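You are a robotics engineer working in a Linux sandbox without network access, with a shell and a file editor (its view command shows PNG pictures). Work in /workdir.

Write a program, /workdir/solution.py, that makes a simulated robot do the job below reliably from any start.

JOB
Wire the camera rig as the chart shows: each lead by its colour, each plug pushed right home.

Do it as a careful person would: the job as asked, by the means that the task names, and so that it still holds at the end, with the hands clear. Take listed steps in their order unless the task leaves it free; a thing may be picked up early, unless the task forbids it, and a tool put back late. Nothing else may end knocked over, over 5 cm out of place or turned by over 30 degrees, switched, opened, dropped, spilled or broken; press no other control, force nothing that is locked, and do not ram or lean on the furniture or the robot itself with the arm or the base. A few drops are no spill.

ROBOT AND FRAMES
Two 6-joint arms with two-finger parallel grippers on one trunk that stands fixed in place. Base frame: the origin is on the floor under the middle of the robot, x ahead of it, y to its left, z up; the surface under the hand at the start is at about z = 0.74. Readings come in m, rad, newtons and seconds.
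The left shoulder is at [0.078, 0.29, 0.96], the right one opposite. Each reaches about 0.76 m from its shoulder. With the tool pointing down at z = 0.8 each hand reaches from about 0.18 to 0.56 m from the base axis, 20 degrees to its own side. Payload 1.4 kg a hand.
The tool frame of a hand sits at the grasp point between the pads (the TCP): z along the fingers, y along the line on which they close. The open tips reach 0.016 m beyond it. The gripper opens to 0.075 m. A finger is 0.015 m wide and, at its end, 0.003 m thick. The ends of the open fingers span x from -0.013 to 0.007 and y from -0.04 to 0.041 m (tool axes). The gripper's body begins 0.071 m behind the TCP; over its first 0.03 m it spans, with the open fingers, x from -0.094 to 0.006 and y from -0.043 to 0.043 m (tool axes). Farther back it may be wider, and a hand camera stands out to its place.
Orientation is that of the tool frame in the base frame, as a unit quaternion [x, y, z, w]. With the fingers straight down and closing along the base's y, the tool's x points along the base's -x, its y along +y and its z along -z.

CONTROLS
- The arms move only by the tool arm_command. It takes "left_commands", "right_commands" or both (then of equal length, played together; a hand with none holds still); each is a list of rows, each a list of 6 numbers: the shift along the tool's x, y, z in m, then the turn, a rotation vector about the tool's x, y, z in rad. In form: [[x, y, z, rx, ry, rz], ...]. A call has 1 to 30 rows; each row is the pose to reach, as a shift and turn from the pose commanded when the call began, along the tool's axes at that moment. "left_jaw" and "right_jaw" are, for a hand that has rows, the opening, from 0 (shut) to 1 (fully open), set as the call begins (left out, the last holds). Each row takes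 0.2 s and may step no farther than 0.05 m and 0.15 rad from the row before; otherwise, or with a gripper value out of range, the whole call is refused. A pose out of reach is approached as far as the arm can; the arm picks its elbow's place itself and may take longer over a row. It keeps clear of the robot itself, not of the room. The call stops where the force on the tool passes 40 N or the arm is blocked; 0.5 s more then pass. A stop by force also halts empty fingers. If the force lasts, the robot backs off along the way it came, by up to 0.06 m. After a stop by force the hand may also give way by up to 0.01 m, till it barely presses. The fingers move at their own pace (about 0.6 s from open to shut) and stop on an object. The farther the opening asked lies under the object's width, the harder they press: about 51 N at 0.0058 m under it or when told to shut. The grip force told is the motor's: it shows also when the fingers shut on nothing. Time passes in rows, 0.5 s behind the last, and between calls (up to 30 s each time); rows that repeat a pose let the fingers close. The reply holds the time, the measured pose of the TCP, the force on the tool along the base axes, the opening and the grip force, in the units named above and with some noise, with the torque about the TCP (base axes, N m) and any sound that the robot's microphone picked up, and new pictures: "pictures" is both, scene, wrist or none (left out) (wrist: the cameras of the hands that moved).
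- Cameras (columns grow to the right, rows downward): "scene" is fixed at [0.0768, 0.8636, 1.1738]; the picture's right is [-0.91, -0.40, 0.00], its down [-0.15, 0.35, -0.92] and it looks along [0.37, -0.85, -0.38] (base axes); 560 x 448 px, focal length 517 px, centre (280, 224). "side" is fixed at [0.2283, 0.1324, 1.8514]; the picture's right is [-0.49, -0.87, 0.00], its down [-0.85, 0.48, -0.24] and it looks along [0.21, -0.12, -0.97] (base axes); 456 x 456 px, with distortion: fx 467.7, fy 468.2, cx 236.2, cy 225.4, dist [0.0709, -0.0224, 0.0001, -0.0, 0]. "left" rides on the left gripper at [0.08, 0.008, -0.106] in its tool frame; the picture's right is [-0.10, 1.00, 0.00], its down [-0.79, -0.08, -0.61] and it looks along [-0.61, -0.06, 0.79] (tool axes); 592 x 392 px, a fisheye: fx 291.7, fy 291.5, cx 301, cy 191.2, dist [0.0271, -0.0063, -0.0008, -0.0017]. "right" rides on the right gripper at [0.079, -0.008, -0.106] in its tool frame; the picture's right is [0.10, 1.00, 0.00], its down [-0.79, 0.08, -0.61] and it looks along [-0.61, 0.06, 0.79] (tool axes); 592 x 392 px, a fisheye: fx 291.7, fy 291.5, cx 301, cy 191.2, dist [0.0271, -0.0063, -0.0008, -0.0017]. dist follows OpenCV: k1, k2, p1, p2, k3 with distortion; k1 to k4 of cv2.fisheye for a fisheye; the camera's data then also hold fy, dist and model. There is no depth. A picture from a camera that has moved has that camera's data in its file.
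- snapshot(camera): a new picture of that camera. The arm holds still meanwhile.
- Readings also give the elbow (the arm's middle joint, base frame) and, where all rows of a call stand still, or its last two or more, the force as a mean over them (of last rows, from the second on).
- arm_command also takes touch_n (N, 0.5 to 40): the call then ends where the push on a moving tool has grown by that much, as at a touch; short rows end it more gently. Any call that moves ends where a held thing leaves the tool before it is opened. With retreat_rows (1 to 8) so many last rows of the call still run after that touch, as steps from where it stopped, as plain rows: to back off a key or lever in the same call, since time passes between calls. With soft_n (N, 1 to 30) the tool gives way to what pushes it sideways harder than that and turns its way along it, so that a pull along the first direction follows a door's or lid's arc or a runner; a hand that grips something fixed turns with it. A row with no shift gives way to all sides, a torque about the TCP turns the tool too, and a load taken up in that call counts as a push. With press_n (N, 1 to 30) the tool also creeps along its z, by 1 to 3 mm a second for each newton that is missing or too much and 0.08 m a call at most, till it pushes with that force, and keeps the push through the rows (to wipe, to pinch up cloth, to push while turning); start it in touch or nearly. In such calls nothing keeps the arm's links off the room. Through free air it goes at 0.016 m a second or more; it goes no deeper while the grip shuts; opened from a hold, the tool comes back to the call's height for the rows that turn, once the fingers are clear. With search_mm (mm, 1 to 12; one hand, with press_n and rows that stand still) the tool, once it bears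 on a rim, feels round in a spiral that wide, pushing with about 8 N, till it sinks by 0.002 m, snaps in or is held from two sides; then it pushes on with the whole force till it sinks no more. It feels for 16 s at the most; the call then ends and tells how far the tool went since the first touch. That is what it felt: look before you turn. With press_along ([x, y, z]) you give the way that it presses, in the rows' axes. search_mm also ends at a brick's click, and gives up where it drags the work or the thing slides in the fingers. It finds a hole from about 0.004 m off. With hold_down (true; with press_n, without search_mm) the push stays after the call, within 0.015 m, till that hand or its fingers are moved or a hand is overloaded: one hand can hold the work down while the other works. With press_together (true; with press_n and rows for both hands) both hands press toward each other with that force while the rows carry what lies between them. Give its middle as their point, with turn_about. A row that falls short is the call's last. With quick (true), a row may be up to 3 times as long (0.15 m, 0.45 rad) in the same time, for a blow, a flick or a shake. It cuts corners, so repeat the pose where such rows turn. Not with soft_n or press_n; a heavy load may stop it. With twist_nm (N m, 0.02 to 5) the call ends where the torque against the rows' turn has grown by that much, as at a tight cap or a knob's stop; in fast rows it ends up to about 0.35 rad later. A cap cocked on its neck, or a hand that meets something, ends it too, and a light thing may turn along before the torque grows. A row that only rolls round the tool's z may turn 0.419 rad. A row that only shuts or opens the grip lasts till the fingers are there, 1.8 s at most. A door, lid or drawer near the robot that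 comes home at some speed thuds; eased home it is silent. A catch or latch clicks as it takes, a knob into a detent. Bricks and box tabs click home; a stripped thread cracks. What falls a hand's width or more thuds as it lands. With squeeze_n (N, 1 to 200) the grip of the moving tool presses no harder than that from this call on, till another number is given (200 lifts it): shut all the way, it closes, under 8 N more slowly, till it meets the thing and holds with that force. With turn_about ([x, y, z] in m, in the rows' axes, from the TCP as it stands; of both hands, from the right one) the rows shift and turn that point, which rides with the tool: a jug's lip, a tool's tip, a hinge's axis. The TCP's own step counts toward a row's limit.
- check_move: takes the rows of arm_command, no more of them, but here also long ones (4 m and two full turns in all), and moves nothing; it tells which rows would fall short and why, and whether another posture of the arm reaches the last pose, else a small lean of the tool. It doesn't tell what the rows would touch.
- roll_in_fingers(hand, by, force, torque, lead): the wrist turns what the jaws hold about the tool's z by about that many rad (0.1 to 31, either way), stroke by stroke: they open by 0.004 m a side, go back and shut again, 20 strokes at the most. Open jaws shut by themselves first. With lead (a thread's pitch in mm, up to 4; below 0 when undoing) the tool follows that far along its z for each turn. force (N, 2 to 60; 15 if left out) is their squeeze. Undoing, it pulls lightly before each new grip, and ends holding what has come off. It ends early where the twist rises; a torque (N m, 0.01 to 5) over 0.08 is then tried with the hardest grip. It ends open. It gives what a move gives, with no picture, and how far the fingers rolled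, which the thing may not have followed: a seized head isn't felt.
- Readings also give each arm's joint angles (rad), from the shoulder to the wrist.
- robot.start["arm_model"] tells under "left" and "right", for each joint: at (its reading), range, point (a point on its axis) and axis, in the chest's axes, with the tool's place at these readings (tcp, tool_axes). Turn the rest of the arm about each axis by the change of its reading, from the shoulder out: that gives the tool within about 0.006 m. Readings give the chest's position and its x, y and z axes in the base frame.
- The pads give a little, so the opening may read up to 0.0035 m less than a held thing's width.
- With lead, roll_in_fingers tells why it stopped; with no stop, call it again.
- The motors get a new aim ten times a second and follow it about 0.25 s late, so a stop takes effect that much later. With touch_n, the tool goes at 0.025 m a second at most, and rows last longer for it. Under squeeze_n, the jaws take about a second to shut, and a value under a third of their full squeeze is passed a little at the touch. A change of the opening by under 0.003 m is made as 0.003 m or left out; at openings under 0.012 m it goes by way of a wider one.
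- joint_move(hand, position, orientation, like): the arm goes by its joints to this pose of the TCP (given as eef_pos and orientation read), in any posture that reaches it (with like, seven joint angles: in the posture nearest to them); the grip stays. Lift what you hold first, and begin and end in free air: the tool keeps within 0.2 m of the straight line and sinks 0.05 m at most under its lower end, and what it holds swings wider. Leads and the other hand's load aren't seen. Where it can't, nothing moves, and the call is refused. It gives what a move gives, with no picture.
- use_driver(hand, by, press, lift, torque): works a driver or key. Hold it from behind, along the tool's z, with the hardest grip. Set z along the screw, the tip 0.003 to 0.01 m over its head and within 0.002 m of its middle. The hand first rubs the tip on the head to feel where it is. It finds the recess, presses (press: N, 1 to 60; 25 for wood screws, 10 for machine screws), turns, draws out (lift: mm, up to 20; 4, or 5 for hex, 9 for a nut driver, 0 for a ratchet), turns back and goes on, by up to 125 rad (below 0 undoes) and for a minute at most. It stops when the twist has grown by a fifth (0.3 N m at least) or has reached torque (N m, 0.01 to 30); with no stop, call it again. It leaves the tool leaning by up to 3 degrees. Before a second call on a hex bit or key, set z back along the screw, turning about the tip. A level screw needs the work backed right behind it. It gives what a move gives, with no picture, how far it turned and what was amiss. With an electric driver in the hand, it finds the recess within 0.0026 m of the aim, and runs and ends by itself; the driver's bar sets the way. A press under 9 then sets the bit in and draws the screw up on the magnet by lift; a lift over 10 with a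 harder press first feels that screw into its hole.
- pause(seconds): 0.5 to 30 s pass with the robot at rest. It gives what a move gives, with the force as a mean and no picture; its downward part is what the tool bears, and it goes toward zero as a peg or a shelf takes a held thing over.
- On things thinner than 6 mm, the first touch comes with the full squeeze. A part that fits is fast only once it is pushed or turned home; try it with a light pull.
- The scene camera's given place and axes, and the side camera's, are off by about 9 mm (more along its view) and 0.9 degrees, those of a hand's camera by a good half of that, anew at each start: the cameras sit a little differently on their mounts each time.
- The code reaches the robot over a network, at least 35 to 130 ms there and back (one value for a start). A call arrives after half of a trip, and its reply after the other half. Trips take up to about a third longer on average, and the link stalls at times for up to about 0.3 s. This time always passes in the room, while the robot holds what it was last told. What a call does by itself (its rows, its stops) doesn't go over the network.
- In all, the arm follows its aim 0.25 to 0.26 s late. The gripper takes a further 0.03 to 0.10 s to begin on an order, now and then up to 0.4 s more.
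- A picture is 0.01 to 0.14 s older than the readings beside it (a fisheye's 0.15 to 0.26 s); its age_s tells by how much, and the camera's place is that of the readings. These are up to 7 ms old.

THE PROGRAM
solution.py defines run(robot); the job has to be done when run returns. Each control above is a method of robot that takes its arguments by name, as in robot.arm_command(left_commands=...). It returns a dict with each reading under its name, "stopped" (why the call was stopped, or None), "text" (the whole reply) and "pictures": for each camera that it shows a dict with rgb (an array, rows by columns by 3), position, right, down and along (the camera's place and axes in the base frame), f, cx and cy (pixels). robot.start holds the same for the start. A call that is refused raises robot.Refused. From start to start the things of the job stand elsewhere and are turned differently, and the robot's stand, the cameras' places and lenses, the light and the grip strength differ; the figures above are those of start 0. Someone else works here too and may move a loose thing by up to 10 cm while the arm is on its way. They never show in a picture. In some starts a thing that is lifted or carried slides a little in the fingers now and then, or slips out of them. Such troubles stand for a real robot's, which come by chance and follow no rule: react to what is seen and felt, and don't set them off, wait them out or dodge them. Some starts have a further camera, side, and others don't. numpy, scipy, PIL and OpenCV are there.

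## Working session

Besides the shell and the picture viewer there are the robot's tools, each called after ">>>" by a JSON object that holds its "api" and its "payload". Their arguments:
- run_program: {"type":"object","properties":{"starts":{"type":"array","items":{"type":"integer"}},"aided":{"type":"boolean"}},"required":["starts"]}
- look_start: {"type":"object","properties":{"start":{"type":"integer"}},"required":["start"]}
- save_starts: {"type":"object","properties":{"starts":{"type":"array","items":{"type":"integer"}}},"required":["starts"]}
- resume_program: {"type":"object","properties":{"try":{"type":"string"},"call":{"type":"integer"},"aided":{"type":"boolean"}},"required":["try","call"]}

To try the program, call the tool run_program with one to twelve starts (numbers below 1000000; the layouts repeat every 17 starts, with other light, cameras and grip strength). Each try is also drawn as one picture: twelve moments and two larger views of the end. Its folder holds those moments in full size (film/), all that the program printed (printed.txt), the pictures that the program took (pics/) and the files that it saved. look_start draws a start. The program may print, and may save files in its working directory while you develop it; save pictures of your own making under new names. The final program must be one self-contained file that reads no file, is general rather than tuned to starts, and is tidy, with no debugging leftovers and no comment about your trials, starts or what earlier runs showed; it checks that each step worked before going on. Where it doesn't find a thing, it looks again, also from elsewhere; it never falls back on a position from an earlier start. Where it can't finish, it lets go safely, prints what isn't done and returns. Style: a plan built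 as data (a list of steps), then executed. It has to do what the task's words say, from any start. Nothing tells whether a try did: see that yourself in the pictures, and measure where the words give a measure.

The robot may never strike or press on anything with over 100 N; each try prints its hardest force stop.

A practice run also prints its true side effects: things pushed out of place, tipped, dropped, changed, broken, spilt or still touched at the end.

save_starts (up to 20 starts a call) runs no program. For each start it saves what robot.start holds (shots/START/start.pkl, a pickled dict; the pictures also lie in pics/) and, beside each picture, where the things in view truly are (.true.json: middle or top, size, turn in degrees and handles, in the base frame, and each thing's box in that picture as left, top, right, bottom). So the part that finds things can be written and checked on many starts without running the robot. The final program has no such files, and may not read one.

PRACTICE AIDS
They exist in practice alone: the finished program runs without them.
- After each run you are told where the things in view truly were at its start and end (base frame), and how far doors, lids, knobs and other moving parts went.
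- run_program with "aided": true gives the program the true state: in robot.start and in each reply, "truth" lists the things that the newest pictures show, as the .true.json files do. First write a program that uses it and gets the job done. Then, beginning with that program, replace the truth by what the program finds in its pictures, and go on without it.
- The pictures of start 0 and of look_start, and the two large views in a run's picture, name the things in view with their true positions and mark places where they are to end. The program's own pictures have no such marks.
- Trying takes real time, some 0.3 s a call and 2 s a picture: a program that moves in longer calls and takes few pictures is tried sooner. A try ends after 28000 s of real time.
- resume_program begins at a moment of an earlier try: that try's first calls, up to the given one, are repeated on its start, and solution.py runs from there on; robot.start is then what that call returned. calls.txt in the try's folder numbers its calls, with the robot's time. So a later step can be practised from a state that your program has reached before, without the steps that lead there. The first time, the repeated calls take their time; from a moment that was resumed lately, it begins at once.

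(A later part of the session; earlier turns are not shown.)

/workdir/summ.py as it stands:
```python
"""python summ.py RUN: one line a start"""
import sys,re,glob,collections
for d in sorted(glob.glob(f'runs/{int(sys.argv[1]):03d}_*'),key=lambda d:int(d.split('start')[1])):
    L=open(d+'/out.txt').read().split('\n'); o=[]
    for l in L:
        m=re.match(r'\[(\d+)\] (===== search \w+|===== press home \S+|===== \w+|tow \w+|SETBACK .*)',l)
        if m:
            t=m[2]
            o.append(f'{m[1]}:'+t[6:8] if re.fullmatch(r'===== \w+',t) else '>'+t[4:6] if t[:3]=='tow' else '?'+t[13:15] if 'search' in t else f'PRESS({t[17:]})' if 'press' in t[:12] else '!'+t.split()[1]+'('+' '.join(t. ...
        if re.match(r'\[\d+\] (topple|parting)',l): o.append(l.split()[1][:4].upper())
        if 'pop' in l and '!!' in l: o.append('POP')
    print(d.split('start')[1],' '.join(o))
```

```bash
cd /workdir && python summ.py 28
```

```text
4 20:or 34:or 52:bl >pu 63:bl >pu 74:bl 88:bl 102:pu >ye 115:pu >ye 126:pu 141:pu >pu 154:pu >ye 167:pu 183:ye >gr 194:ye 211:ye 229:gr >re 241:gr 255:gr 269:re 283:re 297:wh 312:wh
6 20:or 35:or 49:bl >bl 61:bl 75:bl 89:pu >ye 100:pu 115:pu 130:ye >gr 143:ye >gr 154:ye 171:ye >gr 184:ye >ye 195:ye >gr 206:ye >ye 217:ye 231:gr >re 242:gr >re 253:gr 269:gr 283:re 297:re 311:wh >wh 323:wh 338:wh
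8 20:or 34:or >bl 45:or >or 56:or 70:bl 85:bl 99:pu >ye 110:pu 124:pu 140:ye 156:ye 170:gr >re 181:gr 195:gr 209:re 223:re 238:wh 253:wh
9 19:or 33:or 47:bl 63:bl !pick(the plug) 73:bl >bl 84:bl 99:pu 129:pu 143:ye 159:ye 174:gr 190:gr 204:re 218:re >wh 229:re >re 240:re 254:wh !insert(go in) 310:wh 328:wh PRESS(NETWORK/LAN)
11 20:or >bl 31:or >or 42:or 59:or >or 70:or 84:bl >bl 95:bl >pu 106:bl 121:bl !pick(the plug) 131:bl >bl 142:bl 156:pu >ye 169:pu >ye 180:pu 194:pu >ye 207:pu 223:ye 239:ye 253:gr >re 264:gr 278:gr 292:re 306:re >wh 317:re 334:wh 350:wh
12 20:or >bl 31:or 45:or 60:bl 74:bl >pu 85:bl >pu PART 96:bl 110:pu >ye 123:pu >ye 134:pu 152:pu 167:ye >gr 178:ye >gr 189:ye 205:ye 228:gr 245:gr 262:re 276:re >re 287:re 301:wh 316:wh
16 20:or 34:or 49:bl 64:bl 78:pu >ye 91:pu >ye 102:pu 117:pu 132:ye 148:ye >gr 159:ye >gr 170:ye >ye 181:ye 196:gr >re 207:gr 221:gr 236:re 250:re 265:wh 282:wh
21 20:or 34:or 92:bl >pu 103:bl 117:bl 131:pu >ye 144:pu >ye 155:pu 170:pu >pu 181:pu >pu 193:pu >pu 205:pu >ye 218:pu >ye 232:pu 251:ye >gr 262:ye 279:ye 294:gr >re 305:gr 319:gr 333:re 350:re 365:wh 380:wh
23 20:or 34:or 49:bl >bl 60:bl 74:bl 88:pu >ye 99:pu 116:pu 131:ye >gr 143:ye >gr 154:ye 170:ye >gr 183:ye >gr 195:ye >ye 206:ye >gr 217:ye >ye 228:ye >gr 239:ye >ye 250:ye >gr 261:ye >ye 272:ye 289:gr >re 300:gr >re 311:gr 325:gr 339:re 353:re 368:wh 383:wh
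25 20:or 35:or >bl 46:or >or 57:or 71:bl !pick(the hand) 78:bl >bl 89:bl 104:bl 118:pu >ye 129:pu 143:pu 159:ye 178:ye 193:gr >re 204:gr 218:gr 232:re 246:re 260:wh >wh 271:wh 287:wh
26 19:or 33:or 47:bl 61:bl 76:pu 90:pu 104:ye 119:ye 136:gr 152:gr 166:re 180:re >wh 192:re >re 203:re 217:wh !insert(go in) 268:wh ?wh 287:wh
28 20:or >bl 31:or >or 42:or 56:or >or 67:or 81:bl >bl !pick(plug alone) 89:bl >pu 100:bl >bl 111:bl 125:bl 139:pu >ye 152:pu >ye 163:pu 177:pu >ye PART 190:pu >ye 203:pu >ye PART 216:pu 231:ye 247:ye 261:gr >re 272:gr 286:gr 300:re 314:re >wh 325:re 340:wh 356:wh
```

```bash
cd /workdir && ls && cat build.py && wc -l lib.py job.py
```

```text
__pycache__
an1.py
an2.py
an3.py
an4.py
an5.py
an6.py
an7.py
an8.py
an9.py
build.py
collect.py
data
dev.py
ds.py
e1.py
e2.py
e3.py
ed.py
exp1.py
job.py
jt.py
lib.py
mont.py
nv.py
old
pics
plot.py
raw.py
rp.py
runs
sec.py
shots
solution.py
start0
summ.py
t1.py
t10.py
t11.py
t12.py
t13.py
t14.py
t15.py
t16.py
t17.py
t18.py
t19.py
t2.py
t20.py
t21.py
t22.py
t23.py
t24.py
t25.py
t26.py
t27.py
t3.py
t30.py
t31.py
t32.py
t4.py
t5.py
t6.py
t7.py
t8.py
t9.py
v
"""python build.py [dev [RUN N] | final] -> solution.py"""
import sys
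def source(dev):
    job=open('/workdir/job.py').read().split('\n')[1:]
    lines=open('/workdir/lib.py').read().rstrip('\n').split('\n')+['']+job
    if dev: return '\n'.join(lines)
    return '\n'.join(l for l in lines if not l.endswith('#dev'))
if __name__=='__main__':
    if sys.argv[1]=='final': out=source(False)
    else:
        old=f",'{sys.argv[2]}',{int(sys.argv[3])}" if len(sys.argv)>2 else ''
        out=source(True)+f"\nimport sys; sys.path.insert(0,'/workdir')\nfrom dev import D,pp,dd,harness\n_run=run\ndef run(robot): harness(_run,robot{old})\n"
    open('/workdir/solution.py','w').write(out)
   944 lib.py
   927 job.py
  1871 total
```

```bash
cd /workdir && cat lib.py
```

```text
"""Wires the camera rig: seven leads, fourteen plugs.

Everything is worked out in the rig's frame: the origin lies in the middle of the
devices' fronts at socket height, x points into the fronts, y to the left, z up.
"""
import contextlib
import copy
import itertools
import re
from collections import Counter

import cv2
import numpy as np
from scipy.ndimage import gaussian_filter1d
from scipy.spatial.transform import Rotation

MM = 0.001
DEG = np.pi / 180

# ------------------------------------------------------------------ geometry


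def rotation(vector):
    return cv2.Rodrigues(np.asarray(vector, float))[0]


def skew(v):
    return np.array([[0, -v[2], v[1]], [v[2], 0, -v[0]], [-v[1], v[0], 0]])


class Pose:
    """A rigid frame: origin p and axes R (as columns)."""

    def __init__(self, p=(0, 0, 0), R=np.eye(3)):
        self.p, self.R = np.array(p, float), R

    def __matmul__(self, other):
        if isinstance(other, Pose):
            return Pose(self.p + self.R @ other.p, self.R @ other.R)
        return np.asarray(other) @ self.R.T + self.p

    def inv(self):
        return Pose(-self.R.T @ self.p, self.R.T)

    def nudged(self, step):
        """Shifted by step[:3] and turned about its own origin by step[3:]."""
        return Pose(self.p + step[:3], rotation(step[3:]) @ self.R)

    def shifted(self, x=0.0, y=0.0, z=0.0):
        return Pose(self.p + (x, y, z), self.R)

    def minus(self, other):
        return np.r_[self.p - other.p, Rotation.from_matrix(self.R @ other.R.T).as_rotvec()]

    @property
    def yaw(self):
        return np.arctan2(-self.R[0, 1], self.R[1, 1])


def flat_pose(p, yaw=0.0):
    return Pose(p, rotation((0, 0, yaw)))


def tool_pose(p, yaw=0.0, tilt=0.0):
    """Fingers down and leaning forward by tilt, closing across the heading yaw."""
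    return Pose(p, rotation((0, 0, yaw)) @ rotation((0, -tilt, 0)) @ np.diag([-1.0, 1.0, -1.0]))


class Lens:
    """The fisheye of a hand camera; points are in the camera's own axes."""

    def __init__(self, picture):
        self.f = np.array([picture["f"], picture.get("fy", picture["f"])])
        self.centre = np.array([picture["cx"], picture["cy"]])
        self.k = np.asarray(picture["dist"], float)

    def pixels(self, q):
        r = np.hypot(q[..., 0], q[..., 1]) + 1e-12
        t = np.arctan2(r, q[..., 2])
        s, k = t * t, self.k
        bent = t * (1 + s * (k[0] + s * (k[1] + s * (k[2] + s * k[3]))))
        return q[..., :2] * (bent / r)[..., None] * self.f + self.centre

    def slopes(self, q):
        """How the pixels change with the points: n x 2 x 3."""
        here = self.pixels(q)
        return np.stack([(self.pixels(q + d) - here) / 1e-6 for d in np.eye(3) * 1e-6], -1)

    def motion_slopes(self, camera, points, pivot):
        """How the pixels of points change as they shift and turn about pivot: n x 2 x 6."""
        shift = self.slopes(camera.inv() @ points) @ camera.R.T
        return np.concatenate([shift, np.cross((points - pivot)[:, None], shift)], -1)


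def sample(image, uv, mode=cv2.INTER_CUBIC):
    uv = np.asarray(uv, np.float32)
    if uv.ndim == 2:
        return cv2.remap(image, uv[:, None], None, mode)[:, 0]
    return cv2.remap(image, uv, None, mode)


def find_edges(image, uv, normals, reach):
    """Offset along each normal of the steepest fall of the image, and its strength.

    In an image of several channels any change counts as a fall.
    """
    t = np.arange(-reach - 2, reach + 2.01, 0.25)
    line = uv[:, None] + t[None, :, None] * normals[:, None]
    side = 0.7 * normals[:, None, ::-1] * [1, -1]
    profile = sum(sample(image, line + k * side) for k in (-1, 0, 1)) / 3
    fall = -4 * gaussian_filter1d(profile, 2.0, axis=1, order=1)
    if fall.ndim == 3:
        fall = np.linalg.norm(fall, axis=2)
    i, rows = fall[:, 8:-8].argmax(1) + 8, np.arange(len(uv))
    a, b, c = fall[rows, i - 1], fall[rows, i], fall[rows, i + 1]
    offset = t[i] + 0.25 * np.clip(0.5 * (a - c) / np.minimum(a + c - 2 * b, -1e-6), -1, 1)
    return offset, np.where((i > 8) & (i < len(t) - 9), b, 0)


# ------------------------------------------------------------------- the rig

TABLE_Z = -41.8 * MM

# name: kind, y in mm, width of its lettering in mm
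SOCKETS = {
    "NETWORK/LAN": ("lan", 386.5, 18.0),
    "RECORDER/LAN": ("lan", 296.5, 18.0),
    "RECORDER/CAM A": ("usb", 246.5, 28.45),
    "RECORDER/CAM B": ("usb", 196.5, 28.45),
    "CAMERA A/DATA": ("usb", 122.5, 23.5),
    "CAMERA A/SYNC": ("jack", 80.5, 24.2),
    "CAMERA B/DATA": ("usb", 17.5, 23.5),
    "CAMERA B/SYNC": ("jack", -24.5, 24.2),
    "TRIGGER/SYNC A": ("jack", -96.5, 32.8),
    "TRIGGER/SYNC B": ("jack", -141.5, 32.8),
    "TRIGGER/POWER": ("dc", -186.5, 32.7),
    "SUPPLY/TRIGGER": ("dc", -262.5, 34.7),
    "SUPPLY/LAMP": ("dc", -310.5, 25.4),
    "LAMP/POWER": ("dc", -386.5, 32.7),
}
# name: y, z, width and height of its title in mm, light (1) or dark (-1) lettering
DEVICES = {
    "NETWORK": (386.5, 23.7, 53.2, 7.8, -1),
    "RECORDER": (246.5, 27.8, 81.5, 10.5, -1),
    "CAMERA A": (101.5, 27.9, 69.2, 9.7, 1),
    "CAMERA B": (-3.5, 27.9, 68.6, 9.7, 1),
    "TRIGGER": (-141.2, 27.8, 65.2, 10.5, -1),
    "SUPPLY": (-286.5, 27.8, 55.5, 10.5, -1),
    "LAMP": (-386.5, 27.9, 40.8, 10.7, -1),
}
HOLES = {"lan": (13.3, 9.5), "usb": (13.5, 6.0), "jack": (4.8,), "dc": (6.8,)}

# letter: advance, left and right bearing, in thousandths of the type size
GLYPHS = {
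    "A": (722, 25, 25), "B": (722, 67, 44), "C": (722, 41, 24), "D": (722, 67, 42),
    "E": (667, 67, 38), "G": (778, 41, 57), "I": (278, 67, 67), "K": (722, 67, 10),
    "L": (611, 67, 30), "M": (833, 67, 67), "N": (722, 67, 67), "O": (778, 41, 41),
    "P": (667, 67, 33), "R": (722, 67, 20), "S": (667, 29, 36), "T": (611, 11, 11),
    "U": (722, 60, 62), "W": (944, 0, 0), "Y": (667, 17, 17), " ": (278, 0, 0),
}
KERNING = {" A": -37, "AT": -74, "TA": -74, "LY": -92}


def lettering(text):
    """The text in bold sans capitals, cropped to its ink."""
    strip, x = np.zeros((69, 100 * len(text)), np.float32), 0
    for i, letter in enumerate(text):
        advance, left, right = GLYPHS[letter]
        if letter != " ":
            ink = np.zeros((160, 200), np.uint8)
            cv2.putText(ink, letter, (30, 120), cv2.FONT_HERSHEY_SIMPLEX, 3.0, 255, 14, cv2.LINE_AA)
            u, v, w, h = cv2.boundingRect(ink)
            a, b = round((x + left) / 10), round((x + advance - right) / 10)
            glyph = cv2.resize(ink[v:v + h, u:u + w], (b - a, 69), interpolation=cv2.INTER_AREA)
            strip[:, a:b] = np.maximum(strip[:, a:b], glyph / 255)
        x += advance + KERNING.get(text[i:i + 2], 0)
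    inked = np.flatnonzero(strip.any(0))
    return strip[:, inked[0]:inked[-1] + 1]


def summit(scores):
    """Column, row and height of the best score, or None if it lies on the border."""
    _, top, _, (x, y) = cv2.minMaxLoc(scores)
    if not (0 < x < scores.shape[1] - 1 and 0 < y < scores.shape[0] - 1):
        return None
    n = scores[y - 1:y + 2, x - 1:x + 2].astype(float)
    mixed = (n[2, 2] + n[0, 0] - n[0, 2] - n[2, 0]) / 4
    curve = np.array([[n[1, 2] + n[1, 0] - 2 * top, mixed], [mixed, n[2, 1] + n[0, 1] - 2 * top]])
    if np.linalg.det(curve) <= 0:
        return None
    slope = np.array([n[1, 2] - n[1, 0], n[2, 1] - n[0, 1]]) / 2
    dx, dy = np.clip(-np.linalg.solve(curve, slope), -1, 1)
    return x + dx, y + dy, top


class Front:
    """A drawing of the rig's front, cut into patches that can be found in pictures."""

    CELL, LEFT, TOP = 0.5, 450.0, 54.0
    SHAPE = (200, 1800)

    def __init__(self):
        self.patches = []
        fine = np.zeros((4 * self.SHAPE[0], 4 * self.SHAPE[1]), np.float32)
        for name, (y, z, width, height, shade) in DEVICES.items():
            self._write(fine, name, y, z, width, height, shade, -0.5)
        for name, (kind, y, width) in SOCKETS.items():
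            device, label = name.split("/")
            height = 5.5 if label == "TRIGGER" else 6.7
            self._write(fine, label, y + 0.1, 13.0, width, height, DEVICES[device][4], 0.0)
            self._punch(fine, y, HOLES[kind])
        self.drawing = cv2.resize(fine, self.SHAPE[::-1], interpolation=cv2.INTER_AREA)
        self.points = np.array([patch[:3] for patch in self.patches]) * MM

    def _fine_place(self, y, z):
        return (self.LEFT - y) * 4 / self.CELL + 1.5, (self.TOP - z) * 4 / self.CELL + 1.5

    def _write(self, fine, text, y, z, width, height, shade, x):
        ink = lettering(text)
        (u, v), (rows, columns) = self._fine_place(y, z), ink.shape
        su, sv = width * 4 / self.CELL / columns, height * 4 / self.CELL / rows
        warp = np.array([[su, 0, u - su * (columns - 1) / 2], [0, sv, v - sv * (rows - 1) / 2]])
        fine += shade * cv2.warpAffine(ink, warp, fine.shape[::-1])
        n = max(1, round(width / 13))
        for j in range(n):
            self.patches.append((x, y + width * (0.5 - (j + 0.5) / n), z, width / n / 2 + 1.5, height / 2 + 2))

    def _punch(self, fine, y, size):
        u, v = self._fine_place(y, 0.0)
        u0, v0 = int(u) - 80, int(v) - 60
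        du, dv = np.meshgrid(np.arange(160) + u0 - u, np.arange(120) + v0 - v)
        half = np.array(size) * 2 / self.CELL + 0.5
        if len(size) == 1:
            hole = np.clip(half[0] - np.hypot(du, dv), 0, 1)
        else:
            hole = np.clip(half[0] - abs(du), 0, 1) * np.clip(half[1] - abs(dv), 0, 1)
        fine[v0:v0 + 120, u0:u0 + 160] -= hole
        self.patches.append((0.0, y, 0.0, size[0] / 2 + 3.5, size[-1] / 2 + 3.5))

    def match(self, view, camera, reach):
        """Rig points, the pixels where they are seen and weights, searched within reach mm."""
        rows, columns = self.SHAPE
        y, z = np.meshgrid(self.LEFT - (4 * np.arange(columns // 4) + 1.5) * self.CELL,
                           self.TOP - (4 * np.arange(rows // 4) + 1.5) * self.CELL)
        uv = view.project(np.stack([0 * y, y, z], -1) * MM, camera).astype(np.float32)
        uv = cv2.resize(uv, (columns, rows))
        flat, free = sample(view.gray, uv), sample(view.open, uv, cv2.INTER_NEAREST)
        found, r = [], int(reach / self.CELL)
        for i, (_, y, z, half_w, half_h) in enumerate(self.patches):
            u, v = round((self.LEFT - y) / self.CELL), round((self.TOP - z) / self.CELL)
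            a, b = int(half_w / self.CELL), int(half_h / self.CELL)
            su, sv = np.linalg.norm(uv[v, u + 1] - uv[v, u]), np.linalg.norm(uv[v + 1, u] - uv[v, u])
            if min(su, sv) < 0.55 * self.CELL or free[v - b:v + b + 1, u - a:u + a + 1].mean() < 0.97:
                continue
            pattern = self.drawing[v - b - 8:v + b + 9, u - a - 8:u + a + 9]
            pattern = cv2.GaussianBlur(pattern, (0, 0), 0.8 / su, sigmaY=0.8 / sv)[8:-8, 8:-8]
            window = flat[v - b - r:v + b + r + 1, u - a - r:u + a + r + 1]
            peak = summit(cv2.matchTemplate(window, pattern, cv2.TM_CCOEFF_NORMED))
            if peak and peak[2] > 0.6:
                found.append((i, y - (peak[0] - r) * self.CELL, z - (peak[1] - r) * self.CELL, peak[2]))
        found = np.array(found).reshape(-1, 4)
        seen = view.project(np.c_[0 * found[:, 0], found[:, 1:3]] * MM, camera)
        return self.points[found[:, 0].astype(int)], seen, ((found[:, 3] - 0.5) / 0.4) ** 2

    def track(self, view, expected, spread, reaches=(8, 3, 2), start=None):
        """The camera's pose, its covariance and the number of patches that agree."""
        camera, prior, noise = start or expected, np.linalg.inv(spread), 0.3
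        covariance, agreeing = spread, 0
        for reach in reaches:
            points, seen, weights = self.match(view, camera, reach)
            if len(points) < 4:
                return expected, spread, 0
            for turn in range(12):
                miss = view.project(points, camera) - seen
                slopes = -view.lens.motion_slopes(camera, points, camera.p)
                tolerance = 2 * max(noise, reach * 0.6 ** turn)
                w = weights / (1 + (miss ** 2).sum(1) / tolerance ** 2) ** 2 / noise ** 2
                covariance = np.linalg.inv(np.einsum("n,nik,nil->kl", w, slopes, slopes) + prior)
                pull = np.einsum("n,nik,ni->k", w, slopes, miss) + prior @ camera.minus(expected)
                camera = camera.nudged(-covariance @ pull)
            agreeing = int((np.linalg.norm(view.project(points, camera) - seen, axis=1) < 0.6).sum())
        return camera, covariance, agreeing

    def guesses(self, view, camera):
        """Likely poses of the rig in the frame of camera, found by the devices' titles."""
        step, found = 3 * self.CELL, []
        drawing = cv2.GaussianBlur(self.drawing, (0, 0), 2.4)[::3, ::3]
        ys, zs = np.arange(0.7, -0.7, -step * MM), np.arange(0.88, 0.69, -step * MM)
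        for x, yaw in itertools.product(np.arange(0.44, 0.70, 0.015), (0.0, -0.15, 0.15)):
            wall = flat_pose((x, camera.p[1], 0), yaw)
            grid = np.stack(np.broadcast_arrays(0.0, ys[None], zs[:, None]), -1)
            flat = sample(view.gray, view.project(wall @ grid, camera))
            for y, _, width, _, _ in DEVICES.values():
                u, a = round((self.LEFT - y) / step), int((width / 2 + 5) / step)
                scores = cv2.matchTemplate(flat, drawing[12:42, u - a:u + a + 1], cv2.TM_CCOEFF_NORMED)
                _, score, _, (column, row) = cv2.minMaxLoc(scores)
                origin = (0, ys[column + a] - y * MM, zs[row] - (self.TOP - 12 * step) * MM)
                found.append((score, wall @ Pose(origin)))
        return [pose for _, pose in sorted(found, key=lambda item: -item[0])[:8]]


# --------------------------------------------------------------- the fingers

# Outline of a finger as the hand camera sees it: x, distance from the pad, z (tool axes).
FINGER = MM * np.array([[6.5, 21.5, -46.3], [6.3, 7.5, -12.3], [6.2, 2.6, 15.7], [5.5, 0.1, 15.0],
                        [-4.4, 0.0, 14.5], [-17.6, 0.1, 0.7], [-40.3, 1.6, -24.8]])
FINGER_ROOT = MM * np.array([[-90, 0, -70], [6, 10, -68]])
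PALM = MM * np.array(list(itertools.product((-94, -45, 6), (-46, 0, 46), (-69, -110))), float)


def finger_points(points, width, side):
    return (points + [0, width / 2, 0]) * [1, side, 1]


def gripper_points(width):
    """A cloud of points that fills the fingers and the gripper's body."""
    finger = np.vstack([FINGER, FINGER_ROOT, FINGER[-3:] + [0, 0.003, 0]])
    return np.array([a + (b - a) * share
                     for corners in (finger_points(finger, width, 1), finger_points(finger, width, -1), PALM)
                     for a, b in itertools.combinations(corners, 2) for share in np.linspace(0, 1, 7)])


def finger_outline(width):
    """Points on both fingers' outlines and the outlines' directions there."""
    points, directions = [], []
    for side in (1, -1):
        corners = finger_points(FINGER, width, side)
        for a, b, n in zip(corners[:-1], corners[1:], (8, 8, 1, 3, 4, 8)):
< truncated lines 329-663 >
... masks[0]))
        scores = cv2.matchTemplate(windows[0], core, cv2.TM_CCORR) - cv2.matchTemplate(windows[1], rim, cv2.TM_CCORR)
        _, score, _, (u, v) = cv2.minMaxLoc(scores / core.sum())
        return score, middle.shifted(spot[0] + (u - 10) * MM, spot[1] + (v - 10) * MM)


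# ------------------------------------------------------------------ the arms

JOINTS = [0, 1, 3, 4, 5, 6]
ELBOW = 2


class Chain:
    """An arm's kinematics in the base frame."""

    def __init__(self, start, side):
        model = start["arm_model"][side]
        chest = Pose(start["chest position"], np.array(start["chest axes"], float).T)
        self.rest = np.array(model["at"])[JOINTS]
        self.limits = np.array(model["range"])[JOINTS]
        self.points = chest @ np.array(model["point"])[JOINTS]
        axes = np.array(model["axis"])[JOINTS] @ chest.R.T
        self.axes = axes / np.linalg.norm(axes, axis=1)[:, None]
        tool = chest @ Pose(model["tcp"], np.array(model["tool_axes"]).T)
        self.tool = Pose(tool.p, Rotation.from_matrix(tool.R).as_matrix())

    def forward(self, q):
        """The tool's pose and its Jacobian."""
        link, points, axes = Pose(), [], []
        for axis, point, angle in zip(self.axes, self.points, q - self.rest):
            points.append(link @ point)
            axes.append(link.R @ axis)
            turn = rotation(axis * angle)
            link = link @ Pose(point - turn @ point, turn)
        tool = link @ self.tool
        return tool, np.vstack([np.cross(axes, tool.p - np.array(points)).T, np.transpose(axes)])

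    def inverse(self, pose, q):
        """Joint angles near q that come as close to pose as the arm can."""
        for _ in range(30):
            tool, slopes = self.forward(q)
            miss = pose.minus(tool)
            if abs(miss).max() < 1e-6:
                break
            step = np.linalg.solve(slopes.T @ slopes + 1e-5 * np.eye(6), slopes.T @ miss)
            q = np.clip(q + step * min(1, 0.3 / abs(step).max()), *self.limits.T)
        return q


class Hand:
    """One arm with its camera.

    The joints' readings are off by a steady bias and by play that changes as they move;
    a Kalman filter estimates both, and the base's pose in the rig's frame, from pictures.
    """

    PLAY = np.array([2.0, 2.0, 2.0, 3.0, 2.5, 2.5]) * 1e-3
    BACKLASH = np.array([2.8, 1.1, 0.5, 0.5, 0.5, 0.5]) * 1e-3
    FRICTION = np.array([2.8, 13.0, 4.8, 5.0, 5.6, 3.5]) * 1e-3
    STIFFNESS = np.array([80.0, 80.0, 80.0, 10.0, 10.0, 10.0])

    def __init__(self, robot, side, front):
        self.robot, self.side, self.front = robot, side, front
        self.sign = 1 if side == "left" else -1
        self.chain = Chain(robot.start, side)
        self.q = self.motors = self.chain.rest
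        self.state = np.zeros(12)
        self.spread = np.diag(np.r_[np.full(6, 0.035), self.PLAY, 0.03, 0.03, 0.02, 0.003, 0.003, 0.06] ** 2)
        self.base = Pose()
        self.sag, self.drag = np.zeros(6), self.FRICTION + self.BACKLASH
        self.lag_spread = np.array([np.diag([0.25 * drag, 0.3 * drag]) ** 2 for drag in self.drag])
        self.load, self.sounds, self.stopped, self.adrift = None, [], None, False
        self.read(robot.start)
        self.aim, self.commanded = self.q, self.chain.forward(self.q)[0]
        picture = robot.start["pictures"][side]
        axes = Rotation.from_matrix(np.array([picture[k] for k in ("right", "down", "along")]).T)
        self.mount = self.commanded.inv() @ Pose(picture["position"], axes.as_matrix())
        self.table = TABLE_RGB

    def read(self, reply, aims=()):
        """Takes in the readings of a reply; aims tell the way that the motors went to get there."""
        self.reply = reply
        reading = Pose(reply[self.side + "_eef_pos"], Rotation.from_quat(reply[self.side + "_orientation"]).as_matrix())
        counts = np.array(reply[self.side + "_joint angles"])[JOINTS]
        tool, slopes = self.chain.forward(counts)
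        weights = np.repeat([0.12 * MM, 0.0008], 3) ** -2
        normal = slopes.T @ (weights[:, None] * slopes) + np.eye(6) / 0.0006 ** 2
        motors = counts + np.linalg.solve(normal, slopes.T @ (weights * reading.minus(tool)))
        q, self.motors = self._follow(aims, motors), motors
        kept = np.r_[np.ones(6), np.exp(-abs(q - self.q) / 0.02 - 0.05), np.ones(6)]
        self.state = self.state * kept[:12]
        self.spread = self.spread * np.outer(kept, kept)
        self.spread[6:12, 6:12] += np.diag(self.PLAY ** 2 * (1 - kept[6:12] ** 2))
        self.spread[:6, :6] += np.eye(6) * 1e-5 * np.linalg.norm(q - self.q)
        self.q = q
        self.width = reply[self.side + "_gripper_width"]
        self.force = self.base.R @ reply.get(self.side + "_mean force", reply[self.side + "_contact_force"])

    def _follow(self, aims, motors):
        """Where the links have come to, as they trail the motors by the gears' backlash."""
        path, friction, q = [self.motors], self.drag - self.BACKLASH, self.q
        for aim in aims:
            path.append(np.clip(path[-1], aim + self.sag - friction, aim + self.sag + friction))
        travel = np.cumsum(abs(np.diff(path, axis=0, prepend=path[:1])), 0)
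        for place in (*(path + (motors - path[-1]) * travel / (travel[-1] + 1e-9)), motors):
            q = np.clip(q, place - self.BACKLASH, place + self.BACKLASH)
        return q

    @property
    def bias(self):
        return self.state[:6] + self.state[6:]

    @property
    def tool(self):
        """Where the fingers truly are, in the rig's frame."""
        return self.base @ self.chain.forward(self.q + self.bias)[0]

    def joints_for(self, pose, near=None):
        """Joint readings at which the fingers are at pose."""
        return self.chain.inverse(self.base.inv() @ pose, (self.q if near is None else near) + self.bias) - self.bias

    def _camera_model(self):
        """The camera's expected pose, and how it changes with the filter's state."""
        tool, slopes = self.chain.forward(self.q + self.bias)
        camera = tool @ self.mount
        slopes[:3] -= skew(camera.p - tool.p) @ slopes[3:]
        slopes = np.vstack([self.base.R @ slopes[:3], self.base.R @ slopes[3:]])
        camera = self.base @ camera
        by_base = np.eye(6)
        by_base[:3, 3:] = -skew(camera.p - self.base.p)
        return camera, np.hstack([slopes, slopes, by_base])

    def view(self, picture):
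        table = table_colour(picture["rgb"])
        self.table = self.table if table is None else table
        view = View(picture, self.mount, self.width, self.table)
        view.camera = self.tool @ self.mount
        return view

    def sight(self, view, least=6):
        """Corrects the filter by the rig's lettering in view; tells whether enough of it was found."""
        expected, slopes = self._camera_model()
        spread = slopes @ self.spread @ slopes.T
        camera, covariance, view.patches = self.front.track(view, expected, spread)
        view.sighted = view.patches >= least
        if view.sighted:
            gain = self.spread @ slopes.T @ np.linalg.inv(spread)
            for _ in range(3):
                step = gain @ camera.minus(self._camera_model()[0])
                self.state, self.base = self.state + step[:12], self.base.nudged(step[12:])
            self.spread = self.spread - gain @ (spread - covariance) @ gain.T
        view.camera = self.tool @ self.mount
        return view.sighted

    def find_rig(self, view):
        """Looks for the rig anywhere in view; tells whether it was found."""
        loose, best = np.diag(np.repeat([0.03, 0.05], 3) ** 2), (0, None)
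        for rig in self.front.guesses(view, view.camera):
            camera, _, patches = self.front.track(view, rig.inv() @ view.camera, loose, (8, 8, 4, 2))
            best = max(best, (patches, camera), key=lambda item: item[0])
        if best[0] < 16:
            return False
        self.base = Pose(best[1].p - view.camera.p)
        _, slopes = self._camera_model()
        gain = self.spread @ slopes.T @ np.linalg.inv(slopes @ self.spread @ slopes.T)
        for _ in range(5):
            step = gain @ best[1].minus(self._camera_model()[0])
            self.state, self.base = self.state + step[:12], self.base.nudged(step[12:])
        if not self.sight(view):
            self.state, self.base = np.zeros(12), Pose()
        return view.sighted

    def reaches(self, pose, margin=0.01):
        """Whether the arm reaches pose with some room to spare, clear of the trunk and the other arm."""
        wrist = self.base.inv() @ pose @ np.array([0.05, 0, -0.16])
        if wrist[0] < 0.215 or self.sign * wrist[1] < -0.13:
            return False
        outward = pose.p - self.base @ self.chain.points[1]
        far = pose.shifted(*(margin * outward / np.linalg.norm(outward)))
        q = self.joints_for(far, self.chain.rest)
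        miss = far.minus(self.base @ self.chain.forward(q + self.bias)[0])
        return abs(miss).max() < 1e-4 and abs(q[:, None] - self.chain.limits).min() > 0.06 and q[ELBOW] > 0.5

    def send(self, aims, jaw=None, look=False, free=0, **options):
        """Plays joint aims as rows, the first free of them in free air; gives the view at their end if look is set."""
        rows, last = [], self.commanded
        longest = np.array([0.048, 0.145]) * (3 if options.get("quick") else 1)
        for k, aim in enumerate(aims):
            span = self.chain.forward(aim)[0].minus(last)
            n = max(1, int(np.ceil((np.linalg.norm(span.reshape(2, 3), axis=1) / longest).max())))
            rows += [(last.nudged(span * (i + 1) / n), k) for i in range(n)]
            last = rows[-1][0]
        if jaw is not None:
            options[self.side + "_jaw"] = float(np.clip(jaw / 0.075, 0, 1))
        self.stopped = None
        while rows and not self.stopped:
            part, rows = rows[:30], rows[30:]
            options[self.side + "_commands"] = [(self.commanded.inv() @ pose).minus(Pose()).tolist() for pose, _ in part]
            reply = self.robot.arm_command(pictures="wrist" if look and not rows else "none", **options)
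            self.aim, self.commanded, short = aims[part[-1][1]], part[-1][0], "out of reach" in reply["text"]
            self.stopped = reply["stopped"] or short
            self.read(reply, [aims[k] for _, k in part if k < free and not self.stopped])
            self.sounds += re.findall(r"[a-z]+", str(reply.get("heard", "")))
        if self.stopped:
            self.aim, self.commanded, self.adrift = self.motors, self.chain.forward(self.motors)[0], True
            if short:
                self.resync()
        if look:
            pictures = (self.robot.snapshot(camera=self.side) if rows else reply)["pictures"]
            return self.view(pictures[self.side])

    def resync(self):
        """A stop leaves the commanded pose known only roughly; this sets it anew. The hand must be in free air."""
        if self.adrift:
            with contextlib.suppress(self.robot.Refused):
                self.read(self.robot.joint_move(
                    hand=self.side, position=self.commanded.p.tolist(), like=list(self.reply[self.side + "_joint angles"]),
                    orientation=Rotation.from_matrix(self.commanded.R).as_quat().tolist()))
                self.adrift = False

    def heard(self, *sounds):
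        """Whether one of these sounds came since they were last asked for."""
        before, self.sounds = self.sounds, [sound for sound in self.sounds if sound not in sounds]
        return before != self.sounds

    def lead_for(self, force, point):
        """How far the joints' aims must lead for the tool to press with force at point."""
        tool, slopes = self.chain.forward(self.q + self.bias)
        force, arm = self.base.R.T @ force, self.base.inv() @ point - tool.p
        return slopes.T @ np.r_[force, np.cross(arm, force)] / self.STIFFNESS

    def _lines(self, waypoints, slow=0):
        """Joint readings along straight lines through poses, leg by leg; the last legs, slow of them, go gently."""
        legs, last = [[self.q]], self.tool
        for i, pose in enumerate(waypoints):
            span, leg = pose.minus(last), legs[-1][-1:]
            stride = 0.005 if i >= len(waypoints) - slow else 0.035
            n = int(np.ceil(max(np.linalg.norm(span[:3]) / stride, np.linalg.norm(span[3:]) / 0.1, 1)))
            for k in range(1, n + 1):
                leg.append(self.joints_for(last.nudged(span * k / n), leg[-1]))
            legs.append(leg[1:])
            last = pose
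        return legs

    def _led(self, path):
        """Aims that lead each joint by its friction along a path of readings."""
        return [q - self.sag + np.clip((q - before) / 5e-4, -1, 1) * self.drag for before, q in zip(path, path[1:])]

    def _play(self, aims, press=None, hold=2, **options):
        """Plays aims in free air and stays at the last; press is a further lead on the joints there."""
        rows = aims + ([] if press is None else [aims[-1] + press / 2, aims[-1] + press])
        return self.send(rows + rows[-1:] * hold, free=len(aims), **options)

    def move(self, *waypoints, slow=0, press=None, **options):
        """Goes in straight lines through poses."""
        legs = self._lines(waypoints, slow)
        path = sum(legs, [])
        view = self._play(self._led(path), press, **options)
        if press is None and not self.adrift:
            moved = (abs(path[-1] - legs[-2][-1]) > 0.008) & (abs(path[-1] - path[-2]) > 5e-4)
            self._learn(self.aim - self.q, np.sign(path[-1] - path[-2]), moved)
        return view

    def land(self, *waypoints, press=None):
        """Takes a run at the last, short leg, so that the play of every joint is taken up the same way each time."""
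        path = sum(self._lines(waypoints[:-2]), [])
        start, goal = (self.joints_for(pose, path[-1]) for pose in waypoints[-2:])
        way = np.where(goal > start, 1, -1)
        swing = start - way * np.maximum(abs(goal - start), 0.007)
        aims = self._led(path) + [swing - self.sag - way * self.drag] * 2
        aims += [start + (goal - start) * share - self.sag + way * self.drag for share in (0, 0, 1 / 3, 2 / 3, 1)]
        return self._play(aims, press, look=True)

    def _learn(self, lag, way, moved):
        """Adapts the sag and friction of the joints that moved to how far they lag."""
        for j in np.flatnonzero(moved):
            slope, spread = np.array([-1.0, way[j]]), self.lag_spread[j] + np.diag([3e-4, 2e-4]) ** 2
            doubt = np.sqrt(slope @ spread @ slope + 0.003 ** 2)
            gain = spread @ slope / doubt ** 2
            step = gain * np.clip(lag[j] - slope @ (self.sag[j], self.drag[j]), -2 * doubt, 2 * doubt)
            self.sag[j], self.drag[j] = self.sag[j] + step[0], max(self.drag[j] + step[1], self.BACKLASH[j] + 0.001)
            self.lag_spread[j] = spread - np.outer(gain, slope @ spread)
```

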